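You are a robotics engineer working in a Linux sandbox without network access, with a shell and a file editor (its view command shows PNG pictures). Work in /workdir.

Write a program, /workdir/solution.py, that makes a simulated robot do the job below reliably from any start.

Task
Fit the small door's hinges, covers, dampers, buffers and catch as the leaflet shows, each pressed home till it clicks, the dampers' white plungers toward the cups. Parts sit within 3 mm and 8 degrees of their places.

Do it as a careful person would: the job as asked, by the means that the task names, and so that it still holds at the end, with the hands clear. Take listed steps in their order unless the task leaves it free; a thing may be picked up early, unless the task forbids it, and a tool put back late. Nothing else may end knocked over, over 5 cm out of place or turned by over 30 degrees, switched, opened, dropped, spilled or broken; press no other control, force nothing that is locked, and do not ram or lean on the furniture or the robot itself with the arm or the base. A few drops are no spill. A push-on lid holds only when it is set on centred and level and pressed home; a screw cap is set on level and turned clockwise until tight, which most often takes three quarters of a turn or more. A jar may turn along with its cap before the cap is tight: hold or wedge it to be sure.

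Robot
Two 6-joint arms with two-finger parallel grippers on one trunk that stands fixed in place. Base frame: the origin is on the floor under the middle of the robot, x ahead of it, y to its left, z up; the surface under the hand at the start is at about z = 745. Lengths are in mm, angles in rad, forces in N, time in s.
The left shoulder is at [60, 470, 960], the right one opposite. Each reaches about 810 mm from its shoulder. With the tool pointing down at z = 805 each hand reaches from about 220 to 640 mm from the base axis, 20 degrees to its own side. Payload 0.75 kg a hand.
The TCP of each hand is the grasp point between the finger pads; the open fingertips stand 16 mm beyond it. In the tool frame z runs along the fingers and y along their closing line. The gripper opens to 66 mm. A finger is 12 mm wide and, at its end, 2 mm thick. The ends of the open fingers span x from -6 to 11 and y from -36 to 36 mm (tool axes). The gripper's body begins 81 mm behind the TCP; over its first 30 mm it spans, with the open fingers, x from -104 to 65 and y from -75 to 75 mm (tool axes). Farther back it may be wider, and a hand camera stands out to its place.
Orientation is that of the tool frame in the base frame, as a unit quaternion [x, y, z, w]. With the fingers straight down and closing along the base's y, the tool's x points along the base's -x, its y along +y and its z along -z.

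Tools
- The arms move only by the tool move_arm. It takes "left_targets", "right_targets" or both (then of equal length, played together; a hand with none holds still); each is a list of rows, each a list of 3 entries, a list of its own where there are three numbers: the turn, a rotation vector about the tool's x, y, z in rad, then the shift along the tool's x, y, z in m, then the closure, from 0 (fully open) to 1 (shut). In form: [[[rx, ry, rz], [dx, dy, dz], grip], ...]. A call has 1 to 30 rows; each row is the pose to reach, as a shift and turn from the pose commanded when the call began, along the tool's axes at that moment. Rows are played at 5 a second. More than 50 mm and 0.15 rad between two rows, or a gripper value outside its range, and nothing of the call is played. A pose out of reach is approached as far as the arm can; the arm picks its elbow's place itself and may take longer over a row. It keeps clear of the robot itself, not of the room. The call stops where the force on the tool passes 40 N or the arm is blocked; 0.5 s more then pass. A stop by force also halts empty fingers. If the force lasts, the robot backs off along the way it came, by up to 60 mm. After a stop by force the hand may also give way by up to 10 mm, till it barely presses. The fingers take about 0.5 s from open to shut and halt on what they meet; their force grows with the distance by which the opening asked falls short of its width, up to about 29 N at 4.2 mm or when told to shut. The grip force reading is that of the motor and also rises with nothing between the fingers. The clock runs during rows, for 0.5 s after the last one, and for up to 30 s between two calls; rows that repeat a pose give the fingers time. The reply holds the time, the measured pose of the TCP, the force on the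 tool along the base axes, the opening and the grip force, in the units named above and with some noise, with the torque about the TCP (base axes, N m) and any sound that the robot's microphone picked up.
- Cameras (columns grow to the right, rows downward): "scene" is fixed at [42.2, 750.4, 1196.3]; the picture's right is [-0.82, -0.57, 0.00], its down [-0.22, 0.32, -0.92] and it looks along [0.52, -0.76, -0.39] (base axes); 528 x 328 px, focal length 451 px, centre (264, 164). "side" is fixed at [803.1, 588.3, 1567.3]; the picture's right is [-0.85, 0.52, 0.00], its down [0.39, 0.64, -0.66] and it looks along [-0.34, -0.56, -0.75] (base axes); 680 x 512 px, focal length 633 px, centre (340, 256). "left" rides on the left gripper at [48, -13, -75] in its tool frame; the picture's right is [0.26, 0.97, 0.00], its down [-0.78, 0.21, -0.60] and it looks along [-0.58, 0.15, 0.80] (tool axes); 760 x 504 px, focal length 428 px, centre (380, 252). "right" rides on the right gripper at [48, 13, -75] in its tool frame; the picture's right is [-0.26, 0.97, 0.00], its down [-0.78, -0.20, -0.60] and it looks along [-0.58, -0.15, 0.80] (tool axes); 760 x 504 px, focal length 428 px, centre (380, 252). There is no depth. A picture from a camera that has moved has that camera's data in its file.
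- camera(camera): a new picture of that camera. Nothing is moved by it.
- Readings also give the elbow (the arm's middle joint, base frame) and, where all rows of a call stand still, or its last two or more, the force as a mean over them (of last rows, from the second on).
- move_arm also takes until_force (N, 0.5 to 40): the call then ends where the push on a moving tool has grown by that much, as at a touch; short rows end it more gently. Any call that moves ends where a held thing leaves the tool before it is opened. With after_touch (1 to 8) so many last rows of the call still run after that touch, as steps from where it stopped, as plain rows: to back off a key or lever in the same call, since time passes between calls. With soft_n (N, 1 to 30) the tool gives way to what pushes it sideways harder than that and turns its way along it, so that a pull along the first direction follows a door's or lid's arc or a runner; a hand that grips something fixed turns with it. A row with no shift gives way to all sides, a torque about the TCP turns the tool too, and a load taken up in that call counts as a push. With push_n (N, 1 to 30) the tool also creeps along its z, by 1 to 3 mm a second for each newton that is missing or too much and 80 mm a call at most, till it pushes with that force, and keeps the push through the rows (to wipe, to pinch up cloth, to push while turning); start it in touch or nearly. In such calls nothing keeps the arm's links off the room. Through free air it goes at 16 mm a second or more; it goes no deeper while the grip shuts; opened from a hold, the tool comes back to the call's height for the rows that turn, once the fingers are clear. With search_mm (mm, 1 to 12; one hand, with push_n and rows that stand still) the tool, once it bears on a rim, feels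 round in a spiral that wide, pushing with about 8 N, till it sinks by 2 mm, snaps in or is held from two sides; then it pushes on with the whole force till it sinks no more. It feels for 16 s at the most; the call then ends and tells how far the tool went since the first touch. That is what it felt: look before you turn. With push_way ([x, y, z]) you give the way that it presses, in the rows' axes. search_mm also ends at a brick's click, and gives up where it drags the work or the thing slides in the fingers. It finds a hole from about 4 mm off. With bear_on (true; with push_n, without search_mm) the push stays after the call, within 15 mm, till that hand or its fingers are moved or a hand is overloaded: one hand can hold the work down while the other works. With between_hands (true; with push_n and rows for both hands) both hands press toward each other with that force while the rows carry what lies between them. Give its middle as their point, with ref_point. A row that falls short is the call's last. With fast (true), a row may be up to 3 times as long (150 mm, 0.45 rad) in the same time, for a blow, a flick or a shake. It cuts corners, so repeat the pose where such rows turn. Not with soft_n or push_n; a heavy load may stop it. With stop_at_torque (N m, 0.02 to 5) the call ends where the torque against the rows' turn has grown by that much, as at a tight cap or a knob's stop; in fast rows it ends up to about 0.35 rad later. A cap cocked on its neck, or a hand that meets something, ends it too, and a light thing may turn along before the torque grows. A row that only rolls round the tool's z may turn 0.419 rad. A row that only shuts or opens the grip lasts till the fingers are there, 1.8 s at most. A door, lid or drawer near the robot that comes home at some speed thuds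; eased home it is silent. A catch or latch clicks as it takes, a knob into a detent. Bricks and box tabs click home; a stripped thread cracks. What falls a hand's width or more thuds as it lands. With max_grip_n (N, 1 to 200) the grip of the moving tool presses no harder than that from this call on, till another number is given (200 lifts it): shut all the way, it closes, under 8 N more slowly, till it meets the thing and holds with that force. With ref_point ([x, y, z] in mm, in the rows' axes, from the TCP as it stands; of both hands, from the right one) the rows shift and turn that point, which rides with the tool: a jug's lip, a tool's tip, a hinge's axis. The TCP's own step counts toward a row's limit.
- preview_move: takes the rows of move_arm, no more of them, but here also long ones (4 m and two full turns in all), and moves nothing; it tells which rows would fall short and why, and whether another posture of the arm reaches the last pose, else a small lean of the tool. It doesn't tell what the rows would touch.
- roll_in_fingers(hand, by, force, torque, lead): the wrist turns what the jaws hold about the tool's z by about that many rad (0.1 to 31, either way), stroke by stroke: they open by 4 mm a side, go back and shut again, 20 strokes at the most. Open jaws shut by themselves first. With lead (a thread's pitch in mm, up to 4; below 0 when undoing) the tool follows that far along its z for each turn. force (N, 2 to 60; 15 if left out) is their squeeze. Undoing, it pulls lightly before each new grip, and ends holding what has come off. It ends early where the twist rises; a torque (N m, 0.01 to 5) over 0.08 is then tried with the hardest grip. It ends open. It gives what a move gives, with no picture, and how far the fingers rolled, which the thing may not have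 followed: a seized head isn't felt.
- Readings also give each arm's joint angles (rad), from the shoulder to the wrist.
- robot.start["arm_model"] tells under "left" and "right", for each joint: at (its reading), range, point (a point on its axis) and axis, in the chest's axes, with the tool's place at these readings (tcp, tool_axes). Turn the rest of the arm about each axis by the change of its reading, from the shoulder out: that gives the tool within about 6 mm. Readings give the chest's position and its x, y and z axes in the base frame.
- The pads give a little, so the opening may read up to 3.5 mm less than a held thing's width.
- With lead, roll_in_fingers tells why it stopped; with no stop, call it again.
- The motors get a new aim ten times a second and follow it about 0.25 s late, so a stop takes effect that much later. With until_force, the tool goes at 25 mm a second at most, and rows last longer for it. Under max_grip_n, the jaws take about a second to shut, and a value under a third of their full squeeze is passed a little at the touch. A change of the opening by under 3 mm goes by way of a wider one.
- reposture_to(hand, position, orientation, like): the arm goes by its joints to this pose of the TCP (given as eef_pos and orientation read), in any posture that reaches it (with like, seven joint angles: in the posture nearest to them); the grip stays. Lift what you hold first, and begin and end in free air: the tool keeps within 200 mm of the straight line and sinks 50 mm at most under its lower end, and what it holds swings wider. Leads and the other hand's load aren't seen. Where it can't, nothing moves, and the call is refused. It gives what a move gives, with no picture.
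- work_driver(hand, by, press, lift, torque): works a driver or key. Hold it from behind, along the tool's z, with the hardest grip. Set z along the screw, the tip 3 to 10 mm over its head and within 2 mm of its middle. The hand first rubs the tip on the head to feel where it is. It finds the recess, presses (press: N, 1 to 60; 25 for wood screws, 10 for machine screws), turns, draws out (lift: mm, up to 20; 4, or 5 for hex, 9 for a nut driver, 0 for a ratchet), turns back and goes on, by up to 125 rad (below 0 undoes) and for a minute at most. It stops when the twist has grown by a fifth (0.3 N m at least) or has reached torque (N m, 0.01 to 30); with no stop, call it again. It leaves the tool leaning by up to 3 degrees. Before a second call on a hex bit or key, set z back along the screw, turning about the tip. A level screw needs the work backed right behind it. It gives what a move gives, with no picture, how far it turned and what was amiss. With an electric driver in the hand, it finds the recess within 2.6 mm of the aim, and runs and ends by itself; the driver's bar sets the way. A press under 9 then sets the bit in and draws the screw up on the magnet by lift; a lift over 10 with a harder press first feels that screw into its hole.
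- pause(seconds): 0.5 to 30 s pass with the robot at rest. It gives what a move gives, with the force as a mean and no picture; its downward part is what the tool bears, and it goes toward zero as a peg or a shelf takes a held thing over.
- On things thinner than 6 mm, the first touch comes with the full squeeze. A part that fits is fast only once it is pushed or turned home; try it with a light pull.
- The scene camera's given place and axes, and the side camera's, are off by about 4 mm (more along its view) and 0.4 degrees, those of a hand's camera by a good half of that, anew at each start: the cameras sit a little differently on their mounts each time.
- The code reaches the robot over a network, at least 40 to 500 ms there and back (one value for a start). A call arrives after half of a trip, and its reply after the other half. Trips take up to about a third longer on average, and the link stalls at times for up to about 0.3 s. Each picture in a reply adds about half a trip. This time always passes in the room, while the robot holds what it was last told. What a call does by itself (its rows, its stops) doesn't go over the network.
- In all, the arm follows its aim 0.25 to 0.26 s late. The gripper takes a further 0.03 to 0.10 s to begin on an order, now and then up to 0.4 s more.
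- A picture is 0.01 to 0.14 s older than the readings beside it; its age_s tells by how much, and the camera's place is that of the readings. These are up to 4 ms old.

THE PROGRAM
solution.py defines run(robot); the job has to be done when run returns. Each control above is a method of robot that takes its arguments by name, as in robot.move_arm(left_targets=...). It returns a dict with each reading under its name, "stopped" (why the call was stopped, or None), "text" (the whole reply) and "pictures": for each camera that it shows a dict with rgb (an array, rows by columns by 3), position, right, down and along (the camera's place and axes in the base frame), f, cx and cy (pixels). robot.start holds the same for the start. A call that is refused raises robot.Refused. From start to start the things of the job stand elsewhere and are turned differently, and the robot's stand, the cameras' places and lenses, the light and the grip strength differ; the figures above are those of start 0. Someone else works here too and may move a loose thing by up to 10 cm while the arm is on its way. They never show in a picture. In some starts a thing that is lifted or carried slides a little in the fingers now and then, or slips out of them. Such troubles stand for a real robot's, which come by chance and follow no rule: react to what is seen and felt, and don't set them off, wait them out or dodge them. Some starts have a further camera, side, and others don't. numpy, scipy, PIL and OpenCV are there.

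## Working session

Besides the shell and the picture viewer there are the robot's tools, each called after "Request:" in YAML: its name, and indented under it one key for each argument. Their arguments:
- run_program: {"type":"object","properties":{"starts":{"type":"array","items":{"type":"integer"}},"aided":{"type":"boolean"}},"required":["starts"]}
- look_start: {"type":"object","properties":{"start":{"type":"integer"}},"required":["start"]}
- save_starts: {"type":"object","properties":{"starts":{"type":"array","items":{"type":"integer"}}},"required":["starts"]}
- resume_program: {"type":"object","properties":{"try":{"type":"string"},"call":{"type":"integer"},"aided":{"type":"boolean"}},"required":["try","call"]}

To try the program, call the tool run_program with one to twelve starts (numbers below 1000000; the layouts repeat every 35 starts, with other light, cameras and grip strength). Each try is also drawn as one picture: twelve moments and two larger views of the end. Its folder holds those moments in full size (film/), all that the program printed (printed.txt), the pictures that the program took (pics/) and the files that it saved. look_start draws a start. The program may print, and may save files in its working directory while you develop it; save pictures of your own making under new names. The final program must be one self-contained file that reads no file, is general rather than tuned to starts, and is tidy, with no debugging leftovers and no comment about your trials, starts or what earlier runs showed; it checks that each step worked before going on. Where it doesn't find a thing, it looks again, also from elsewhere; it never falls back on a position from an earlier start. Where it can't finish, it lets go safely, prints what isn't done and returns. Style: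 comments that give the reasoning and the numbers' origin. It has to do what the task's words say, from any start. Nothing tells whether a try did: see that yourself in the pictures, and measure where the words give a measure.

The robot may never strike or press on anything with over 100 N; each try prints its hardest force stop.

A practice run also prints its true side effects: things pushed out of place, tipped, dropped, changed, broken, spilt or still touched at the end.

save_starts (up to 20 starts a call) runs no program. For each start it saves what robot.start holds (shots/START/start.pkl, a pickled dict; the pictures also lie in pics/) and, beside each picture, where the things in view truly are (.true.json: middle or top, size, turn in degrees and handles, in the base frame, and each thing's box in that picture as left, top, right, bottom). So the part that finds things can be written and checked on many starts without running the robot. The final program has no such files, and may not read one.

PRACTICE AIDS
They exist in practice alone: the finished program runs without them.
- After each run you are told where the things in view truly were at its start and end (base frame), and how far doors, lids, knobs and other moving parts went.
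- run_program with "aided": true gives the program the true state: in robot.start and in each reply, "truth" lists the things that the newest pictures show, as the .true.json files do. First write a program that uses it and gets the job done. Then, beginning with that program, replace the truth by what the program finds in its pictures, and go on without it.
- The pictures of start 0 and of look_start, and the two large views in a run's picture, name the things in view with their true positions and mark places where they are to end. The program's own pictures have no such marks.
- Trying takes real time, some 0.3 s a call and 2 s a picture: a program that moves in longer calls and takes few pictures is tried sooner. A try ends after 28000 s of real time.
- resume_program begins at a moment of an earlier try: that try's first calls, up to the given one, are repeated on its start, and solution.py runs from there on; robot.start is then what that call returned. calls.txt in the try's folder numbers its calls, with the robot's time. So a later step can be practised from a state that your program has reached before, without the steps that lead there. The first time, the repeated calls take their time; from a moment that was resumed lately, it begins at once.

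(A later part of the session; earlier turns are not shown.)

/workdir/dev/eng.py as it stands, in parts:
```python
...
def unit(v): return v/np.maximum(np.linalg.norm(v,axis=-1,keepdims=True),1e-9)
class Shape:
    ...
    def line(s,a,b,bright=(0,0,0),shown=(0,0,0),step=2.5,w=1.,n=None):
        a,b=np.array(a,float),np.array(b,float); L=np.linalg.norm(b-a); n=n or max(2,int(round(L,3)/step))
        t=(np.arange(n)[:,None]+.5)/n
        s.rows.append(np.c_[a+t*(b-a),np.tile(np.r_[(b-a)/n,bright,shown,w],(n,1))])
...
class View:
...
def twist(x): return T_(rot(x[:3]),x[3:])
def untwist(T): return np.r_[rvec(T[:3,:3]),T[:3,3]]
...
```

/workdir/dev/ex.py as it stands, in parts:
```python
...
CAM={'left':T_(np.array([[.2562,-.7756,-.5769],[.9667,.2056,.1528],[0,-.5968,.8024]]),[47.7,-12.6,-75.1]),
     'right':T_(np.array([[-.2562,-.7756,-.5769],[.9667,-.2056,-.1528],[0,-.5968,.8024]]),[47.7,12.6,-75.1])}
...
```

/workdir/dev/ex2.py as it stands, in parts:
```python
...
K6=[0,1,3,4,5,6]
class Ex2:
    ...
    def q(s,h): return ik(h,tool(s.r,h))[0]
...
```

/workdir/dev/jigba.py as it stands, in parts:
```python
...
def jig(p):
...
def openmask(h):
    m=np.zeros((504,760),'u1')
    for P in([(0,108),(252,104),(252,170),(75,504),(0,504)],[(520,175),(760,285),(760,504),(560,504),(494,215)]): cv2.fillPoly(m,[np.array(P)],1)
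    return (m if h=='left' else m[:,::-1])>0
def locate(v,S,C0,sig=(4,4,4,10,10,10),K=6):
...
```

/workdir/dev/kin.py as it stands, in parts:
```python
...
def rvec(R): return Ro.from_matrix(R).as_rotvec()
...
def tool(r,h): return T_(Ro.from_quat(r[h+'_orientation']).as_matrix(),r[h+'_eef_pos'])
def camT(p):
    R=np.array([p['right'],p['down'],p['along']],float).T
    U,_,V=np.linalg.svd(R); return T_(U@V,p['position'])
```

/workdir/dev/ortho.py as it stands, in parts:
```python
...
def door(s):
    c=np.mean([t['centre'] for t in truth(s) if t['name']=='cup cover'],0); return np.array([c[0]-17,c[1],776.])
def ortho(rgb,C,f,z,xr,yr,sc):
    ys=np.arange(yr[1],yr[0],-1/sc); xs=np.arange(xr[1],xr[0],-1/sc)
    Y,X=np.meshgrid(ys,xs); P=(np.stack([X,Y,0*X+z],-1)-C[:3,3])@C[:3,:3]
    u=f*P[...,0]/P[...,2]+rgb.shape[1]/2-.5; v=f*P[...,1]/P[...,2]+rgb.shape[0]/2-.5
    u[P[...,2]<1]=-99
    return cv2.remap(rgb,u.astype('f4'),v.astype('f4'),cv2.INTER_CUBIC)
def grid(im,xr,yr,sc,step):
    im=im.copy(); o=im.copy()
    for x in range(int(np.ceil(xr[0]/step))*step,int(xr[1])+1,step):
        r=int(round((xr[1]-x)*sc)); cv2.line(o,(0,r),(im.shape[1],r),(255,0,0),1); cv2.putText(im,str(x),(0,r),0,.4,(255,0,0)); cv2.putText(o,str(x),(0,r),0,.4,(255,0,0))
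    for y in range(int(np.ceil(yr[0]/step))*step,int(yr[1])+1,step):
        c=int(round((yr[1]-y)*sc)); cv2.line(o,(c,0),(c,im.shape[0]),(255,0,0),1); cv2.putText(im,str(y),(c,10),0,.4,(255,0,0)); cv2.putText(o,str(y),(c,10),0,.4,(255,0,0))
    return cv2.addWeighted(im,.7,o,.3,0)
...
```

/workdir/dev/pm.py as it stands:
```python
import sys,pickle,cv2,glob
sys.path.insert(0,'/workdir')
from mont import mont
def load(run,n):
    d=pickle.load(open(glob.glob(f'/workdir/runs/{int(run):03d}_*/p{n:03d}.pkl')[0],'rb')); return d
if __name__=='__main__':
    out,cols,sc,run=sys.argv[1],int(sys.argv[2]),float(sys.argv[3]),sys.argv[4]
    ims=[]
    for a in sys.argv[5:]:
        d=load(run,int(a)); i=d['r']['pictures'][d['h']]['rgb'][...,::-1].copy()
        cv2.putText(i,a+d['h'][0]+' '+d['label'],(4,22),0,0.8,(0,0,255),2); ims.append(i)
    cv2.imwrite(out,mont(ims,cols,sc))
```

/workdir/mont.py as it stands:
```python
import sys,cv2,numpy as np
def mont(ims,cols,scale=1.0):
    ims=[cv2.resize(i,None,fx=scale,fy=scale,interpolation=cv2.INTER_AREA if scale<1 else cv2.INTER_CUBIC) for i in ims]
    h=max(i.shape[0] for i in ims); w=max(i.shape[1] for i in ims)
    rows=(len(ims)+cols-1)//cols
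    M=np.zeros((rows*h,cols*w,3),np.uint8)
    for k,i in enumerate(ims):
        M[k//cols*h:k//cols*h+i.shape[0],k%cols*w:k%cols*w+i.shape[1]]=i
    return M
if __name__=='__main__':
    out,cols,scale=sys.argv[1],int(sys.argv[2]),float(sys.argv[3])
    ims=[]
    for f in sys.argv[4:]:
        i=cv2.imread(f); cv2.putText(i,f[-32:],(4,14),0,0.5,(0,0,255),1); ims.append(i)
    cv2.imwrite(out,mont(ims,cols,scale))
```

View /workdir/v/a.png

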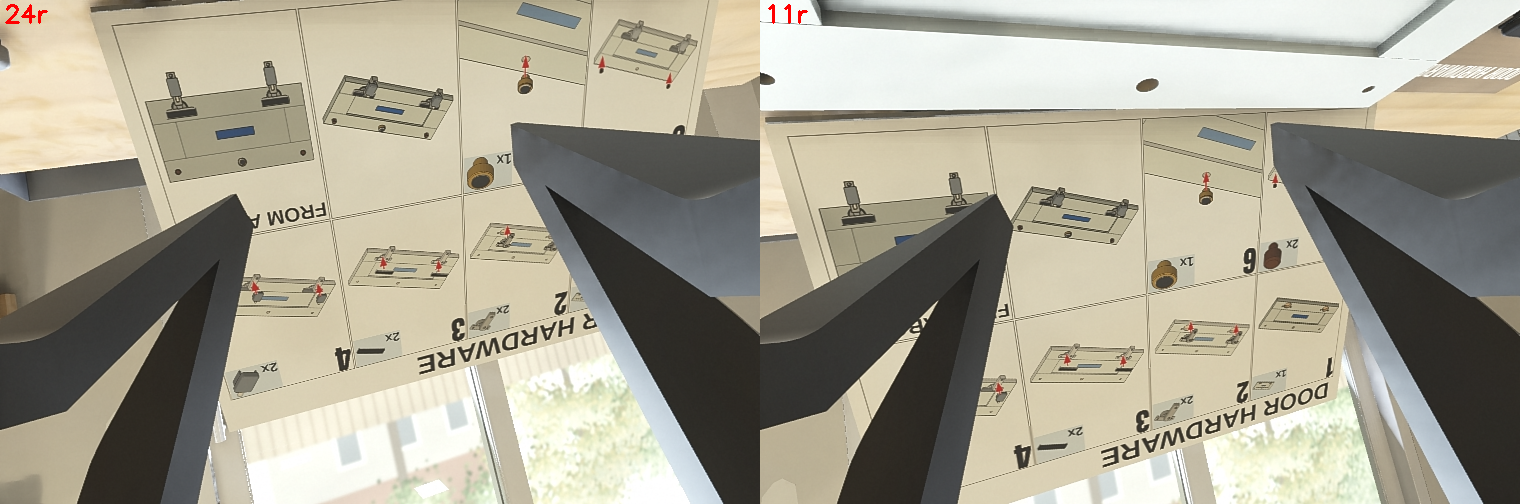

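```bash
cd /workdir; python3 - <<'E'
import sys; sys.path.insert(0,'dev')
from pm import *
import numpy as np
d=load(5,24); im=d['r']['pictures']['right']['rgb'][...,::-1].copy()
c=im[45:195,135:325]; c=cv2.resize(c,None,fx=6,fy=6,interpolation=cv2.INTER_CUBIC)
cv2.imwrite('v/a.png',c)
E
```

```text
(no output)
```

View /workdir/v/a.png

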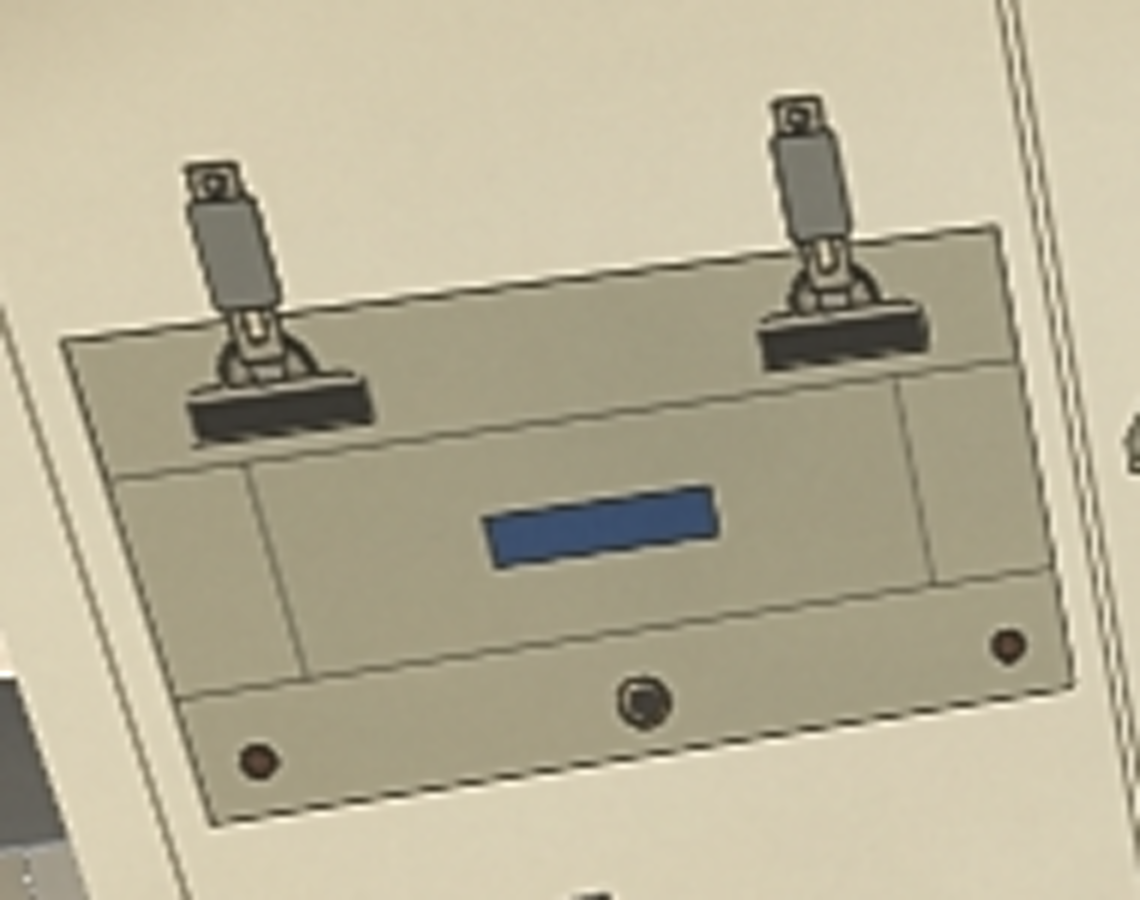

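```bash
cd /workdir; python3 - <<'E'
import sys; sys.path.insert(0,'dev')
from pm import *
import numpy as np
c=cv2.imread('v/a.png')
src=np.float32([(62,343),(997,225),(1074,687),(213,826)]); dst=np.float32([(-180,-95),(180,-95),(180,95),(-180,95)])
H=cv2.getPerspectiveTransform(src,dst)
for n,p in dict(armend=[(210,163),(797,98)],screw=[(214,183),(797,117)],d0=[(221,201),(802,135)],d1=[(250,310),(823,239)],pl=[(259,340),(827,271)],c0=[(280,391),(841,314)],c1=[(284,432),(846,359)],buf=[(258,761),(1008,647)],cat=[(644,702)]).items():
    print(n,cv2.perspectiveTransform(np.float32([p]),H)[0].round(1).tolist())
S=np.array([[6,0,6*160],[0,6,6*160],[0,0,1.]])
o=cv2.warpPerspective(c,S@H,(1920,720),flags=cv2.INTER_CUBIC)
o=np.hstack([o[:,50:550],o[:,1370:1870]])
for x in range(-160,-40,10):
    r=int((x+160)*6); cv2.line(o,(0,r),(1000,r),(255,0,0),1); cv2.putText(o,str(x+72.5),(0,r),0,.5,(255,0,0))
cv2.imwrite('v/b.png',o)
E
```

```text
armend [[-110.0, -151.0], [110.30000305175781, -150.10000610351562]]
screw [[-110.5, -144.0], [108.9000015258789, -143.39999389648438]]
d0 [[-109.9000015258789, -137.60000610351562], [109.5, -136.6999969482422]]
d1 [[-110.5, -98.30000305175781], [109.9000015258789, -97.9000015258789]]
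pl [[-110.30000305175781, -87.19999694824219], [109.0, -85.9000015258789]]
c0 [[-107.9000015258789, -67.9000015258789], [111.30000305175781, -69.0999984741211]]
c1 [[-110.69999694824219, -52.70000076293945], [109.80000305175781, -51.70000076293945]]
buf [[-155.6999969482422, 71.80000305175781], [154.60000610351562, 73.5]]
cat [[-0.20000000298023224, 72.5]]
```

```bash
cd /workdir
cat > dev/cal6.py <<'E'
from jigba import *
from scipy.optimize import least_squares
pj,cams=pickle.load(open('/workdir/v/jig5.pkl','rb')); J=jig(pj)
O=T_(p=[-603,70,-776]); D=[]
import glob
for f in sorted(glob.glob('/workdir/runs/006_start0/p0*.pkl')):
    d=pickle.load(open(f,'rb')); h=d['h']
    if d['last'][h+'_opening']<60: continue
    v=View(d['r']['pictures'][h],openmask(h)); C,good,fr,H=locate(v,J,O@v.read)
    D.append(dict(h=h,read=v.read,C=C,H=H,good=good,fr=fr,run=6,tool=tool(d['last'],h)))
for n in range(1,47):
    d=load(5,n); h=d['h']; v=View(d['r']['pictures'][h],openmask(h)); C,good,fr,H=locate(v,J,O@v.read)
    D.append(dict(h=h,read=v.read,C=C,H=H,good=good,fr=fr,run=5))
pickle.dump(D,open('/workdir/v/cal.pkl','wb'))
for d in D[:6]: print(int(d['good']),round(d['fr'],2),untwist(inv(d['tool']@CAM[d['h']])@d['read'])*[57.3,57.3,57.3,1,1,1])
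print([(int(d['good']),round(float(d['fr']),2)) for d in D])
print(pj)
E
cd dev; time python3 cal6.py
```

```text
466 0.96 [ 0.02  0.05 -0.05  0.84 -0.23 -0.97]
295 0.97 [ 0.05  0.02 -0.07  0.42 -0.38 -1.07]
509 0.95 [-0.03  0.07 -0.08  1.08  0.37 -0.71]
291 0.96 [-0.04 -0.03 -0.05 -0.17 -0.71 -0.9 ]
557 0.95 [-0.04 -0.04 -0.06  1.31 -0.53 -0.54]
345 0.96 [-0.08  0.01 -0.06 -0.63 -0.34 -1.2 ]
[(466, 0.96), (295, 0.97), (509, 0.95), (291, 0.96), (557, 0.95), (345, 0.96), (518, 0.97), (285, 0.96), (444, 0.97), (381, 0.95), (324, 0.94), (359, 0.94), (565, 0.96), (346, 0.95), (416, 0.93), (238, 0.97), (456, 0.95), (142, 0.92), (469, 0.96), (204, 0.86), (309, 0.94), (265, 0.94), (660, 0.95), (443, 0.95), (356, 0.97), (199, 0.95), (367, 0.96), (362, 0.95), (241, 0.94), (400, 0.96), (539, 0.96), (392, 0.97), (514, 0.95), (464, 0.96), (516, 0.96), (331, 0.96), (128, 0.96), (183, 0.95), (151, 0.92), (162, 0.9), (172, 0.95), (420, 0.96), (133, 0.88), (342, 0.96), (21, 0.52), (24, 0.59), (452, 0.89), (329, 0.92), (259, 0.96), (261, 0.96), (50, 0.85), (10, 0.15), (127, 0.89), (0, 0.0), (212, 0.97), (328, 0.97), (468, 0.94), (352, 0.94), (288, 0.94), (125, 0.91), (115, 0.94), (69, 0.95), (380, 0.96), (7, 0.32), (113, 0.92), (93, 0.9), (58, 0.92), (137, 0.85), (285, 0.97), (44, 0.87), (6, 0.4), (104, 0.84), (248, 0.91), (118, 0.88), (274, 0.89), (160, 0.93)]
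{'dx': np.float64(95.0832573882953), 'dy': 180, 'cx': np.float64(-72.60122191590915), 'cy': np.float64(110.05140347724817), 'cr': np.float64(17.439329959457588), 'wx': np.float64(-63.04375618514072), 'wy': np.float64(22.480048426294488), 'wr': np.float64(4.056646741858193), 'bx': np.float64(72.900440120204), 'by': np.float64(154.92997566526893), 'br': np.float64(3.699514352360494), 'kx': np.float64(72.9595923355506), 'kr': np.float64(5.594167995032607), 'rx': np.float64(42.80054298769712), 'ry': np.float64(127.97952210449392), 'n0': np.float64(-94.01444397713944), 'n1': np.float64(-42.226779183108384), 'ny': np.float64(244.94197345748884), 'nw': np.float64(35.898130492807844), 'nz': np.float64(-5.925884348440445), 'nx': np.float64(-68.09848406593181), 'ncr': np.float64(18.082103479868454), 'nwx': np.float64(-58.59232524975022), 'nwr': np.float64(4.757698387977115), 'a0': np.float64(-145.53343897900461), 'a1': np.float64(-134.18206760208292), 'aw': np.float64(7.885521398079433), 'az': np.float64(5.922574724328975), 'm0': np.float64(-107.69871717740553), 'm1': np.float64(-68.3026353763768), 'my': np.float64(324.8220296451736), 'mw': np.float64(8.329052880720894), 'mz': np.float64(-8.002700205792518), 'ux': np.float64(-8.193968110324654), 'uy': np.float64(324.838433574128), 'uw': np.float64(11.902748174047918), 'uz': np.float64(-8.903416395844728), 'ur': np.float64(4.229304313388335), 'tx': np.float64(73.90393323544345), 'ty': np.float64(-244.9518000547709), 'tw': np.float64(14.936286229269713), 'tz': np.float64(-7.118952734638146), 'tr': np.float64(6.169440390106828), 'b0': np.float64(-171.93379299655297), 'b1': np.float64(105.37253194048819), 'bw': np.float64(359.4016034479646), 'bz': np.float64(-19.081974680668676), 'lx': 10, 'ly': 45, 'lz': -7, 'e1': np.float64(103.71433389716614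), 'e2': np.float64(190.65936946235306), 'ez': np.float64(-9.25055546202368), 'e3': np.float64(61.00478557153252), 'e4': np.float64(145.93804653258422)}
real	0m16.004s
user	0m21.317s
sys	0m0.638s
```

```bash
cd /workdir; cat > dev/cal6b.py <<'E'
from jigba import *
from scipy.optimize import least_squares
X={h:[] for h in CAM}
for s in range(35):
    d=pickle.load(open(f'/workdir/shots/{s}/start.pkl','rb'))
    for h in X: X[h].append(untwist(inv(CAM[h])@inv(tool(d,h))@camT(d['pictures'][h]))*[57.3,57.3,57.3,1,1,1])
for h in X: print(h,np.mean(X[h],0),np.std(X[h],0))
D=pickle.load(open('/workdir/v/cal.pkl','rb')); O=T_(p=[-603,70,-776]); K=[0,1,3,4,5,6]
def feats(h,q):
    T=fk(h,q); w=T[:3,3]-200*T[:3,2]-SH[h]; c=T[:3,3]-120*T[:3,2]-SH[h]; u=unit(w[:2]); el=L1*np.sin(q[1]+OFF)
    tz=T[:3,2]; ax=fk(h,q*[1,1,1,1,1,0,0]); ay=ax[:3,1]; g=np.cross(tz,[0,0,-1.]); 
    return np.array([(c[:2]@u)/500,(c[:2]@u-el)/300,g@ay,g@ax[:3,2],np.cross(T[:3,0],[0,0,-1.])@tz])
def run(sel,mode):
    def pred(x,d):
        h=d['h']; q=ik(h,d['read']@inv(CAM[h]))[0]; f=feats(h,q); q=q.copy(); q[K]+=x[:6]
        if mode>=1: q[1]+=x[18]*f[0]; q[3]+=x[19]*f[1]; q[5]+=x[20]*f[2]; q[4]+=x[21]*f[3]; q[6]+=x[22]*f[4]
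        return twist(x[12:18])@O@fk(h,q)@CAM[h]@twist(x[6:12])
    sig=np.r_[[.04]*6,[.004]*3,[2]*3,[1e-4]*3,[.5]*3,[.02]*5]
    def res(x):
        r=[]
        for d in sel:
            e=untwist(inv(pred(x,d))@d['C']); S=np.linalg.inv(d['H'])+np.diag([.001]*3+[.3]*3)**2
            r.append(np.linalg.solve(np.linalg.cholesky(S),e))
        return np.r_[np.concatenate(r),x/sig]
    s=least_squares(res,np.zeros(23),x_scale=sig,loss='soft_l1'); x=s.x
    E=[]
    for d in sel:
        P=pred(x,d)@inv(CAM[d['h']]); M=d['C']@inv(CAM[d['h']]); E.append(np.r_[M[:3,3]-P[:3,3],np.degrees(rvec(M[:3,:3]@P[:3,:3].T))])
    E=np.array(E); print(mode,len(sel),'rms',E.std(0),'max',abs(E).max(0)); print('  dq',np.degrees(x[:6]),'mount',np.degrees(x[6:9]),x[9:12],'base',x[15:18],'sag',np.degrees(x[18:]))
    return E
for sel in([d for d in D if d['run']==6],[d for d in D if d['run']==5 and d['h']=='right' and d['good']>100],[d for d in D if d['run']==5 and d['h']=='left' and d['good']>100]):
    for m in(0,1): E=run(sel,m)
E
cd dev; time python3 cal6b.py
```

```text
left [ 0.02  0.01 -0.    0.29 -0.23  0.22] [0.06 0.08 0.06 0.82 0.54 0.38]
right [-0.02 -0.02 -0.02  0.42  0.32 -0.15] [0.07 0.06 0.06 0.82 0.66 0.6 ]
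0 30 rms [0.34 0.13 0.43 0.05 0.05 0.04] max [1.7  0.36 1.64 0.23 0.14 0.18]
  dq [-0.57 -0.17  0.1   1.51  1.64  0.68] mount [0.12 0.11 0.07] [ 0.83 -0.34 -1.12] base [ 6.76 -0.71 -0.3 ] sag [0. 0. 0. 0. 0.]
1 30 rms [0.34 0.13 0.43 0.05 0.05 0.04] max [1.77 0.39 1.66 0.21 0.13 0.19]
  dq [-0.57  0.   -0.05  1.52  1.63  0.66] mount [0.11 0.11 0.07] [ 0.83 -0.32 -1.1 ] base [ 6.6  -0.72 -0.11] sag [-0.15  0.13  0.    0.21  0.04]
0 20 rms [3.63 2.59 0.93 0.59 1.05 0.41] max [10.31 10.15  3.29  2.07  2.94  1.87]
  dq [-0.39 -0.12  0.16  1.41  1.5   0.92] mount [0.1  0.15 0.1 ] [ 0.61  0.18 -1.35] base [ 7.08 -1.37 -0.19] sag [0. 0. 0. 0. 0.]
1 20 rms [3.61 2.54 0.93 0.58 1.05 0.4 ] max [10.31  9.94  3.43  2.04  2.95  1.81]
  dq [-0.4   0.18 -0.13  1.41  1.45  0.91] mount [0.11 0.14 0.1 ] [ 0.61  0.4  -1.69] base [ 7.16 -1.2  -0.08] sag [-0.28  0.38 -0.29  0.11  0.18]
0 15 rms [0.24 0.22 0.22 0.05 0.05 0.07] max [0.76 0.6  0.52 0.09 0.13 0.22]
  dq [ 0.25 -0.16  0.4  -0.77 -1.2  -0.1 ] mount [0.18 0.04 0.03] [-0.27  2.35 -0.77] base [-1.47 -0.04  0.16] sag [0. 0. 0. 0. 0.]
1 15 rms [0.22 0.22 0.18 0.05 0.06 0.07] max [0.72 0.56 0.36 0.08 0.12 0.22]
  dq [ 0.24 -0.4   0.55 -0.77 -1.21 -0.11] mount [0.19 0.04 0.04] [-0.27  2.21 -0.62] base [-1.5  -0.12  0.1 ] sag [ 0.21 -0.15  0.03 -0.04 -0.06]
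real	0m16.038s
user	0m16.077s
sys	0m0.116s
```

```bash
cd /workdir; cat > dev/t.py <<'E'
from jigba import *
import glob
d=pickle.load(open(f'/workdir/shots/0/start.pkl','rb'))
print(d['right_eef_pos'],d['right_orientation'],d['right_joint angles'],{k:v for k,v in d['pictures']['right'].items() if k!='rgb'})
h='right';print('start',untwist(inv(CAM[h])@inv(tool(d,h))@camT(d['pictures'][h]))*[57.3,57.3,57.3,1,1,1])
for f in sorted(glob.glob('/workdir/runs/006_start0/p0*.pkl'))[-14:]:
    d=pickle.load(open(f,'rb')); h=d['h']; p=d['r']['pictures'][h]
    print(untwist(inv(CAM[h])@inv(tool(d['last'],h))@camT(p))*[57.3,57.3,57.3,1,1,1], p['position']-(tool(d['last'],h)@CAM[h])[:3,3],d['last']['time_s'],d['r'].get('time_s'),p.get('age_s'))
print(d['r'].keys(),d['r']['text']); print(d['last']['text'])
E
cd dev; python3 t.py; head -30 ../runs/006_start0/printed.txt; head -20 ../runs/006_start0/calls.txt | cut -c1-150
```

```text
[346.2, -74.6, 1034.6] [-0.001, 1.0, -0.005, -0.004] [0.944, 0.487, 0.0, 0.958, 0.0, 1.709, 0.941] {'position': array([ 297.8,  -60.9, 1110.3]), 'right': array([ 0.25,  0.97, -0.01]), 'down': array([ 0.78, -0.2 ,  0.59]), 'along': array([ 0.57, -0.16, -0.81]), 'f': 428.5, 'cx': 380.0, 'cy': 252.0, 'age_s': 0.05}
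start [-0.03 -0.03 -0.14  0.1  -0.88 -1.08]
[ 0.06  0.06  0.02  0.91  0.26 -0.71] [-1.07  0.36  0.35] 69.3 None 0.026
[ 0.01  0.08 -0.15  1.3  -0.33 -0.69] [-1.37  0.6   0.09] 71.2 None 0.037
[ 0.05  0.07 -0.07  0.88 -0.43 -0.78] [-1.05  0.66  0.21] 73.4 None 0.049
[-0.04 -0.01 -0.02  1.26  0.4  -0.48] [-1.23  0.57  0.37] 76.1 None 0.048
[ 0.05  0.04 -0.05 -0.68 -0.3  -1.1 ] [-1.26  0.12  0.41] 80.1 None 0.041
[ 0.04  0.07 -0.11  0.56 -0.67 -1.18] [-1.41  0.23  0.33] 83.0 None 0.041
[ 0.01  0.05 -0.1  -0.71 -0.53 -0.91] [-1.24  0.09  0.3 ] 85.6 None 0.021
[ 0.01  0.15 -0.08  0.19 -0.38 -1.31] [-1.27  0.14  0.51] 88.1 None 0.043
[ 0.05  0.04 -0.12 -0.26 -0.36 -1.15] [-1.09  0.26  0.52] 90.3 None 0.022
[-0.07  0.06 -0.08  0.19 -0.86 -1.56] [-1.73  0.3   0.38] 92.6 None 0.043
[ 0.07  0.05 -0.06  0.94  0.25 -0.56] [-1.06  0.29  0.23] 95.6 None 0.047
[ 0.02  0.06 -0.09  0.34 -0.68 -1.12] [-1.15  0.64  0.3 ] 99.2 None 0.052
[ 0.04  0.04 -0.07  0.15 -0.67 -1.01] [-1.12  0.44  0.22] 103.9 None 0.05
[ 0.07  0.01 -0.07  0.05 -0.36 -1.09] [-1.03  0.26  0.43] 109.7 None 0.02
dict_keys(['stopped', 'text', 'taken', 'pictures']) taken
time_s: 109.7
left_eef_pos: [358.4, 216.1, 1012.3]
left_orientation: [0.001, 1.0, 0.005, -0.003]
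left_force: [-0.6, 0.3, 0.1]
left_mean force: [-0.12, 0.38, -0.06]
left_wrist_torque: [0.02, 0.02, 0.01]
left_opening: 66.1
left_gripper_force: 0.0
left_joint angles: [0.707, 0.124, 0.0, 1.574, -0.005, 1.456, 0.705]
left_elbow: [132.9, 407.0, 1250.2]
right_eef_pos: [484.4, -187.2, 775.2]
right_orientation: [0.0, 0.992, 0.028, 0.123]
right_force: [-2.2, -0.3, 5.0]
right_mean force: [-1.61, -0.91, 5.19]
right_wrist_torque: [-0.06, 0.16, -0.01]
right_opening: 0.0
right_gripper_force: 0.3
right_joint angles: [0.625, 0.667, 0.0, 1.592, -0.159, 0.656, 0.74]
right_elbow: [248.1, -334.0, 1159.0]
right joints allow a turn about the tool's z of: [2.269, -3.665]
chest position: [-0.1, -0.1, 960.1]
chest axes: [[1.0, 0.0, 0.0001], [0.0, 1.0, 0.0], [-0.0001, 0.0, 1.0]]
stops so far: 1, the hardest at 40 N
arrive t 2.6 [ 560.5 -255.4  858.9] e [0.5 4.6 8.9] dq [  5. -12.  -9.  11.  11.   1.] F [1.9, -0.2, 1.1] [-0.03, 0.1, 0.02] 66.1
   >> ['left_mean force: [0.15, 0.48, -0.04]', 'right_mean force: [1.25, 0.81, 1.23]']
hold t 3.8 [ 559.9 -256.1  857.5] e [-0.1  3.9  7.5] dq [  5. -12.  -4.   8.   6.   3.] F [0.4, 1.8, 0.3] [-0.02, 0.05, -0.03] 66.1
   >> ['left_mean force: [-0.13, 0.03, 0.02]', 'right_mean force: [0.67, 0.46, 1.03]']
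hold t 4.9 [ 559.7 -256.3  857.1] e [-0.3  3.7  7.1] dq [  4. -12.  -4.   9.   7.   2.] F [0.8, 1.5, 1.0] [-0.02, 0.07, 0.02] 66.1
   >> ['left_mean force: [0.12, -0.03, -0.49]', 'right_mean force: [0.53, 0.31, 1.26]']
hold t 6.1 [ 559.6 -256.5  856.8] e [-0.4  3.5  6.8] dq [  4. -12.  -3.   9.   6.   2.] F [0.0, 0.4, 1.3] [-0.02, 0.07, 0.0] 66.1
   >> ['left_mean force: [-0.09, 0.41, -0.44]', 'right_mean force: [-3.97, -1.59, 0.17]']
step 0.04 t 7.2 [ 548.  -235.3  842.3] e [-1.9  -0.44  3.52] dq [ -3. -13.  12.  17.  -3. -17.] F [-4.2, -2.3, 0.6] [0.03, -0.08, 0.0] 66.1
   >> ['left_mean force: [-0.12, 0.19, -0.39]', 'right_mean force: [4.4, 1.82, -1.03]']
step -0.04 t 8.6 [ 564.  -282.3  846. ] e [ -4.37   2.93 -15.34] dq [ 3. 29. -3. 21.  4. -9.] F [4.8, 2.5, -1.2] [-0.06, 0.08, -0.01] 66.1
   >> ['left_mean force: [-0.07, 0.15, -0.08]', 'right_mean force: [-3.83, -1.8, 0.08]']
step 0.02 t 9.9 [ 553.8 -246.9  847.5] e [-1.37  0.51  3.13] dq [ -2. -10.   6.  16.   0. -12.] F [-4.2, -0.9, -0.1] [0.03, -0.1, 0.01] 66.1
   >> ['left_mean force: [-0.09, -0.04, -0.16]', 'right_mean force: [4.1, 1.64, -0.73]']
step -0.02 t 11.1 [ 560.2 -269.9  840.3] e [ -4.2    2.71 -15.36] dq [ 2. 30. -3. 21.  3. -8.] F [4.7, 2.0, -0.9] [-0.01, 0.08, -0.03] 66.1
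   >> ['left_mean force: [0.12, 0.38, -0.08]', 'right_mean force: [-2.56, -1.19, -0.54]']
step 0.01 t 12.2 [ 554.4 -255.2  843.5] e [-3.24 -1.5  -3.68] dq [-4. -1. 14. 15. -5. -9.] F [-2.3, -0.2, -0.9] [0.02, -0.06, 0.04] 66.1
   >> ['left_mean force: [-0.2, 0.07, -0.04]', 'right_mean force: [3.12, 1.84, -0.6]']
step -0.01 t 13.4 [ 559.8 -263.7  844.2] e [-2.45  2.6  -8.63] dq [  0.  19.  -6.  24.   6. -10.] F [2.9, 1.3, 0.5] [-0.05, 0.11, -0.05] 66.1
   >> ['left_mean force: [0.08, 0.1, 0.36]', 'right_mean force: [-2.53, -1.37, -0.76]']
step 0.005 t 14.6 [ 555.9 -258.   844. ] e [-2.93 -1.15 -4.59] dq [ -4.   4.   8.  19.   0. -21.] F [-3.1, -0.5, -0.6] [-0.03, -0.08, 0.04] 66.1
   >> ['left_mean force: [0.1, 0.48, -0.02]', 'right_mean force: [-0.55, 0.23, -0.13]']
step 0 t 15.7 [ 556.  -258.   844.2] e [-4.   2.  -5.8] dq [  0.   9.   2.  24.   6. -16.] F [-0.5, 0.2, 0.6] [-0.03, 0.07, -0.04] 66.1
   >> ['left_mean force: [-0.09, 0.22, -0.02]', 'right_mean force: [-0.11, 0.08, -0.1]']
step 0 t 16.9 [ 556.2 -258.   844.4] e [-3.8  2.  -5.6] dq [  0.   9.   1.  24.   7. -17.] F [0.4, 0.6, -0.6] [-0.04, 0.09, 0.01] 66.1
   >> ['left_mean force: [0.09, -0.1, -0.16]', 'right_mean force: [3.41, 0.69, -0.29]']
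   >> ['left_mean force: [-0.25, -0.09, -0.13]', 'right_mean force: [-3.09, -1.34, 0.2]']
   >> ['left_mean force: [0.03, 0.16, -0.24]', 'right_mean force: [-1.92, -0.08, 0.61]']
   >> ['left_mean force: [0.01, 0.12, 0.12]', 'right_mean force: [-3.37, -1.02, -0.34]']
   >> ['left_mean force: [0.12, 0.03, -0.01]', 'right_mean force: [-3.78, -1.82, 0.21]']
1 2.6 s move_arm
2 3.8 s move_arm
3 4.9 s move_arm
4 6.1 s move_arm
5 7.2 s move_arm
6 8.6 s move_arm
7 9.9 s move_arm
8 11.1 s move_arm
9 12.2 s move_arm
10 13.4 s move_arm
11 14.6 s move_arm
12 15.7 s move_arm
13 16.9 s move_arm
14 19.2 s move_arm
15 19.3 s camera
16 21.7 s move_arm
17 21.7 s camera
18 24.9 s move_arm
19 25.0 s camera
20 29.0 s move_arm
```

```bash
cd /workdir; cat > dev/t.py <<'E'
from ex2 import *
L=pickle.load(open('/workdir/runs/006_start0/log.pkl','rb'))
def jac(h,q):
    T=fk(h,q); J=[]
    for k in K6:
        d=q.copy(); d[k]+=1e-5; U=fk(h,d); J.append(np.r_[(U[:3,3]-T[:3,3])/1000,rvec(U[:3,:3]@T[:3,:3].T)]/1e-5)
    return np.array(J).T
for l in L[3:13]+L[16:24]+L[-27:]:
    h=l['h']; r=l['r']; q=ik(h,tool(r,h))[0]; dq=(q-ik(h,l['cmd'])[0])[K6]*1000
    W=np.r_[r.get(h+'_mean force',r[h+'_force']),r[h+'_wrist_torque']]
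    print(l['label'].ljust(5),'mv',((q-l['q0'])[K6]*1000).round(0).astype(int),'dq',dq.round(0).astype(int),'tau',jac(h,q).T@W, 'z',r[h+'_eef_pos'][2], (1000*(np.array(r['right_joint angles'])-q)[K6]).round(0).astype(int))
E
cd dev; python3 t.py
```

```text
      mv [ 0  0  1  0 -1  0] dq [  4 -12  -3   9   6   2] tau [ 0.04 -0.68 -0.55  0.01 -0.13  0.  ] z 856.8 [-1  2 -3  3  2 -3]
step  mv [ 33  38 -25  48  31  21] dq [ -3 -13  12  17  -3 -17] tau [ 0.16  0.33  1.28  0.02  0.72 -0.  ] z 842.3 [ 1  3 -3  0  1 -1]
step  mv [-74 -37  65 -75 -73 -72] dq [ 3 29 -3 21  4 -9] tau [ 0.08  0.11 -1.17 -0.01 -0.72 -0.  ] z 846.0 [ 0  3 -3  0  2 -1]
step  mv [ 55  21 -51  55  56  57] dq [ -2 -10   6  16   0 -12] tau [-0.02  0.33  1.28 -0.03  0.69 -0.01] z 847.5 [ 0  1 -3 -1  2  1]
step  mv [-35  -1  31 -35 -37 -36] dq [ 2 30 -3 21  3 -8] tau [-0.03 -0.06 -1.18  0.02 -0.71  0.03] z 840.3 [-1  2 -1  3  0 -4]
step  mv [ 24  -1 -13  23  22  29] dq [-4 -1 14 15 -5 -9] tau [ 0.    0.56  1.06 -0.03  0.51 -0.04] z 843.5 [ 1  2 -4 -3  3  2]
step  mv [-16   0   0 -11  -9 -21] dq [  0  19  -6  24   6 -10] tau [ 0.23  0.03 -0.89  0.08 -0.52  0.04] z 844.2 [ 1  3 -2  1  0  0]
step  mv [10  0 -1 10  9  4] dq [ -4   4   8  19   0 -21] tau [-0.1   0.68  1.15 -0.1   0.53 -0.06] z 844.0 [ 0  3 -3  2  0  0]
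step  mv [ 0  0 -1  0  1  0] dq [  0   9   2  24   6 -16] tau [0.19 0.19 0.26 0.08 0.16 0.04] z 844.2 [ 0  3 -3  2  2  0]
step  mv [ 0  0 -1  0  1  0] dq [  0   9   1  24   7 -17] tau [ 0.07  0.16  0.15  0.01  0.12 -0.01] z 844.4 [ 0  3 -4  2  1  1]
rand  mv [ 161  104 -144 -158  357 2074] dq [-5 -9  9 16 -4 -8] tau [ 0.01  0.36  1.2   0.    0.64 -0.02] z 881.3 [-1  2 -2  0  0  0]
rand  mv [  127   156  -318    -9   242 -1413] dq [-5 -9  6 14  2 -5] tau [-0.07  0.2   1.18 -0.02  0.87 -0.01] z 895.9 [ 0  2  2 -1 -3  1]
rand  mv [  -9   13  -15   -7 -180 1811] dq [  0  -9   8  18   4 -13] tau [ 0.1   0.23  1.15  0.03  0.83 -0.01] z 897.7 [ 0  1 -1 -2  1  0]
rand  mv [  133  -322   627  -100  -441 -1063] dq [ -3  22  -4  17   0 -11] tau [-0.02  0.06 -1.11 -0.   -0.59  0.01] z 878.3 [ 0  4 -3  0  1 -3]
rand  mv [ -37  406 -712   81  476   95] dq [ -1 -12  10  14  -2 -13] tau [ 0.07  0.26  1.24  0.03  0.86 -0.01] z 878.3 [ 0  4 -3 -1  3  0]
rand  mv [-204 -294  570   59 -389 -570] dq [-1 25  1 21 -4 -9] tau [-0.04  0.27 -0.88  0.01 -0.54 -0.01] z 865.9 [ 0  3 -2 -1 -1  0]
rand  mv [-143 -137  134  153 -145 -456] dq [ -5  26  -4  35   5 -25] tau [-0.09  0.03 -1.03  0.03 -0.51 -0.  ] z 897.8 [ 1  2 -1 -2 -1  1]
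rand  mv [ -19  131 -121   -8   17    4] dq [ -4 -11  16  38  -5 -35] tau [ 0.1   0.33  1.21 -0.01  0.57  0.02] z 874.7 [ 1  2 -2 -4 -3  2]
rand  mv [ 175   77 -171  -50  181  751] dq [ -4 -16  16  13  -8  -6] tau [-0.1   0.29  1.31  0.    0.79 -0.01] z 879.3 [ 1  2 -2  2  2 -3]
rand  mv [-351  -89  213  118 -155 -890] dq [ 2 31 -6 15  7 -5] tau [ 0.07  0.16 -1.11  0.03 -0.71 -0.01] z 864.6 [ 1  2  0 -1 -2  1]
rand  mv [  109  -102    99   -16  -195 -1038] dq [ -7  25   0  27   2 -20] tau [-0.07  0.05 -1.15  0.02 -0.68  0.01] z 895.8 [ 0  2 -3 -2  0  2]
      mv [ 327  263 -159 -197  198 1760] dq [ -1 -16  14  10  -9  -5] tau [-0.08  0.25  1.32 -0.02  0.76 -0.05] z 803.9 [-1  3 -3  1  1 -2]
press mv [  0  30  -2  -4 -28   6] dq [ -1 -16   7  11  -2  -7] tau [-0.13 -0.04  0.61  0.01  0.47  0.01] z 790.7 [-2  3 -2  1  1 -1]
press mv [  0  13   1  -2 -14   2] dq [ -1 -17   7  11  -1  -7] tau [-0.23 -0.28  0.38 -0.02  0.39  0.02] z 784.4 [ 1  4 -3  1  1 -1]
press mv [  0  14  -1  -2 -13   3] dq [ -1 -15   5  11  -1  -7] tau [-0.15 -0.04  0.6   0.01  0.45  0.02] z 778.0 [ 1  4 -2  1  2 -1]
press mv [ 0  8 -1 -3 -9  3] dq [ -1 -20   4  10   3  -7] tau [ 0.07 -1.38  0.12  0.07  0.54  0.04] z 774.4 [ 0  1 -1  1  0 -3]
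press mv [  0   2  -2  -1 -10   1] dq [ -1 -31   2  11   6  -9] tau [-0.12 -5.11 -0.93 -0.11  0.99 -0.04] z 774.1 [ 0  1 -2  1  1 -1]
press mv [  0   2  -1  -3 -18   0] dq [ -2 -51   2  13   9 -13] tau [ 0.21 -8.53 -1.41 -0.01  1.65 -0.03] z 774.1 [ 1  1 -2 -2  1  3]
press mv [  1   2  -1  -8 -21  11] dq [  0 -71   3   8   8  -8] tau [ -0.05 -11.54  -2.04  -0.16   2.05  -0.04] z 774.2 [-1  2 -5  1  2 -3]
press mv [  3   3  -9  -1 -16   4] dq [  2 -91  -2  12  12 -10] tau [ -0.16 -14.21  -3.3   -0.24   1.6    0.01] z 775.5 [ 1  3 -3  0  0 -2]
press mv [  0   1   2  -7 -13   4] dq [   3 -114    3   10   18  -11] tau [ 0.06 -2.14 -0.57  0.01  0.28  0.  ] z 775.2 [-1  4 -4  3  1 -3]
press mv [-1  1 -3  3  9 -3] dq [  2 -89  -3   8   8  -9] tau [ 0.18 -2.95 -2.53 -0.06 -0.91  0.01] z 775.2 [ 0  1 -2  0 -1  0]
press mv [ 0 -3  2  3 21 -4] dq [  1 -69  -5   7   9  -8] tau [ 0.2  -0.5  -1.64 -0.03 -0.98 -0.01] z 775.2 [ 0  2 -3  1 -1 -1]
press mv [  0 -18   4   2  20  -3] dq [  2 -64  -3   5   9  -6] tau [ 0.02  0.11 -1.15 -0.09 -0.8  -0.01] z 782.4 [ 0  3 -2  1  3 -3]
press mv [  0 -21   2   3  21  -4] dq [  2 -63  -2   5   9  -5] tau [ 0.08  0.24 -0.99 -0.04 -0.75 -0.02] z 791.5 [ 0  3 -3  2  2 -4]
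press mv [ -1 -23  -2   6  23  -7] dq [  1 -65  -3   7  10  -8] tau [ 0.26  0.28 -0.91  0.01 -0.75 -0.02] z 802.4 [ 0  1 -1  1  0 -2]
press mv [  1 -19   0   2  25  -3] dq [  2 -63  -2   6  13  -6] tau [ 0.    0.49 -0.42 -0.03 -0.47 -0.02] z 811.1 [-1  1 -1  2 -1 -4]
press mv [ -1 -39   1   7  44 -12] dq [  1 -61   5   6  12  -8] tau [-0.01  0.97  0.5   0.06 -0.04  0.04] z 828.2 [ 0  3 -2  1  1  1]
      mv [ -1  39  -2 -10 -77  14] dq [   1 -105   -4   10   24  -13] tau [ 0.12 -0.35  0.24  0.08  0.31  0.05] z 812.4 [ 1  2  0  2 -1 -3]
      mv [-1  0  1  2 -2 -2] dq [   0 -105   -4   13   22  -16] tau [-0.04 -0.42 -0.16  0.03  0.09  0.04] z 812.2 [ 2  2 -1 -1 -1  1]
      mv [ 0  0  0  0 -1  0] dq [   0 -104   -3   12   21  -16] tau [ 0.08 -0.38  0.01  0.04  0.19  0.01] z 812.0 [ 2  2 -1  0  0  1]
      mv [ -3  75 -13 -10 -50   9] dq [ -3 -29 -17   2 -29  -7] tau [-0.17  0.09  0.97  0.    0.65  0.02] z 779.8 [-1  2 -2  3  2 -4]
      mv [-1  1 -1  3 -1 -3] dq [ -4 -28 -18   5 -30 -10] tau [-0.18  0.13  1.13  0.05  0.74  0.03] z 779.8 [ 0  3 -3  0  1 -1]
      mv [ 1  0  0 -2  0  4] dq [ -3 -29 -18   2 -31  -6] tau [ 0.01  0.19  1.14  0.06  0.74 -0.01] z 780.2 [ 0  3 -4  3  2 -5]
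      mv [ -2 -45  -2  12  76 -19] dq [ -5   8 -13   1 -43  -5] tau [ 0.1   0.7  -0.02  0.02 -0.3  -0.01] z 800.6 [ 0  2 -2  0  1  0]
```

```bash
cd /workdir; df -h . | tail -1
python3 - <<'E'
import pickle,numpy as np
d=pickle.load(open('shots/0/start.pkl','rb'))
print([k for k in d]); print(d['arm_model']['right']); 
import sys; sys.path.insert(0,'dev')
from ex2 import *
print(np.array([[*pickle.load(open(f'shots/{s}/start.pkl','rb'))[h+'_orientation']] for s in (0,1,2,3,30) for h in SH])*1000)
L=[l for l in pickle.load(open('/workdir/runs/006_start0/log.pkl','rb')) if l['label']=='rand']
from scipy.optimize import least_squares
p0=np.array(d['right_eef_pos'])
def res(x,pr=0):
    R=[]
    for l in L:
        h='right'; q=ik(h,tool(l['r'],h))[0]; E=T_(p=p0+x[3:6])@T_(rot(x[:3]/1000))@T_(p=-p0); c=ik(h,E@l['cmd'])[0]
        s=np.sign((q-l['q0'])[K6]); r=(c-q)[K6]*1000-s*x[6:12]; r[1]-=x[12]; r[2]-=x[13]; r[4]-=x[14]
        R.append(r*(abs((q-l['q0'])[K6])>.03))
    if pr: print(np.array(R).std(0))
    return np.r_[np.ravel(R),x[12:]*.1]
x=least_squares(res,np.zeros(15)).x; print(x); res(x,1)
E
```

```text
/dev/vda        252G  1.8G   80G   3% /
['stopped', 'text', 'time_s', 'left_eef_pos', 'left_orientation', 'left_force', 'left_wrist_torque', 'left_opening', 'left_gripper_force', 'left_joint angles', 'left_elbow', 'right_eef_pos', 'right_orientation', 'right_force', 'right_wrist_torque', 'right_opening', 'right_gripper_force', 'right_joint angles', 'right_elbow', 'chest position', 'chest axes', 'pictures', 'arm_model']
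{'at': [0.94422, 0.48764, 0.0, 0.95906, 0.00035, 1.7092, 0.94143], 'range': [[-3.05433, 3.05433], [-1.81514, 1.22173], [0.0, 0.0], [0.03491, 3.10669], [-3.05433, 3.05433], [-1.8326, 2.19911], [-3.05433, 3.05433]], 'point': [[60.0, -470.0, -48.1], [60.0, -470.0, 0.0], [60.0, -470.0, 0.0], [173.3, -313.5, 237.1], [289.6, -152.8, 261.9], [347.8, -72.4, 274.3], [346.9, -73.6, 169.6]], 'axis': [[0.0, 0.0, 1.0], [-0.81, 0.5864, 0.0], [0.0, 0.0, 0.0], [-0.81, 0.5864, 0.0], [0.5819, 0.8038, 0.1238], [-0.8101, 0.5864, 0.0004], [-0.0087, -0.0113, -0.9999]], 'slides': [False, False, False, False, False, False, False], 'tcp': [346.2, -74.6, 74.6], 'tool_axes': [[-1.0, -0.0021, 0.0079], [-0.0021, 0.9999, -0.0112], [-0.0079, -0.0113, -0.9999]]}
[[   0. 1000.    4.   -4.]
 [  -1. 1000.   -5.   -4.]
 [   1. 1000.    4.   -3.]
 [   0. 1000.   -6.   -2.]
 [   1. 1000.    2.   -4.]
 [   0. 1000.   -5.   -4.]
 [   0. 1000.    4.   -4.]
 [  -1. 1000.   -6.   -4.]
 [   1. 1000.    4.   -3.]
 [   0. 1000.    9.  -15.]]
[ 19.53 -15.73   0.48  -0.27  -0.79  13.42   2.31  18.72   8.95   1.77   2.6    1.54 -26.04 -12.2    7.07]
[1.   2.69 2.76 2.56 3.54 3.58]
```

```bash
cd /workdir; python3 - <<'E'
import sys; sys.path.insert(0,'dev')
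from ortho import *
from pm import mont
ims=[]
for s in (1,5,8,18,20,24,27,33):
    d=pickle.load(open(f'/workdir/shots/{s}/start.pkl','rb')); p=d['pictures']['side']; C=camT(p); C[:3,3]-=door(s)
    xr,yr=(-60,400),(-420,420)
    im=grid(ortho(p['rgb'],C,p['f'],-31,xr,yr,.55),xr,yr,.55,100)[...,::-1].copy(); cv2.putText(im,str(s),(5,240),0,.7,(0,0,255),2); ims.append(im)
cv2.imwrite('v/a.png',mont(ims,4))
E
```

```text
(no output)
```

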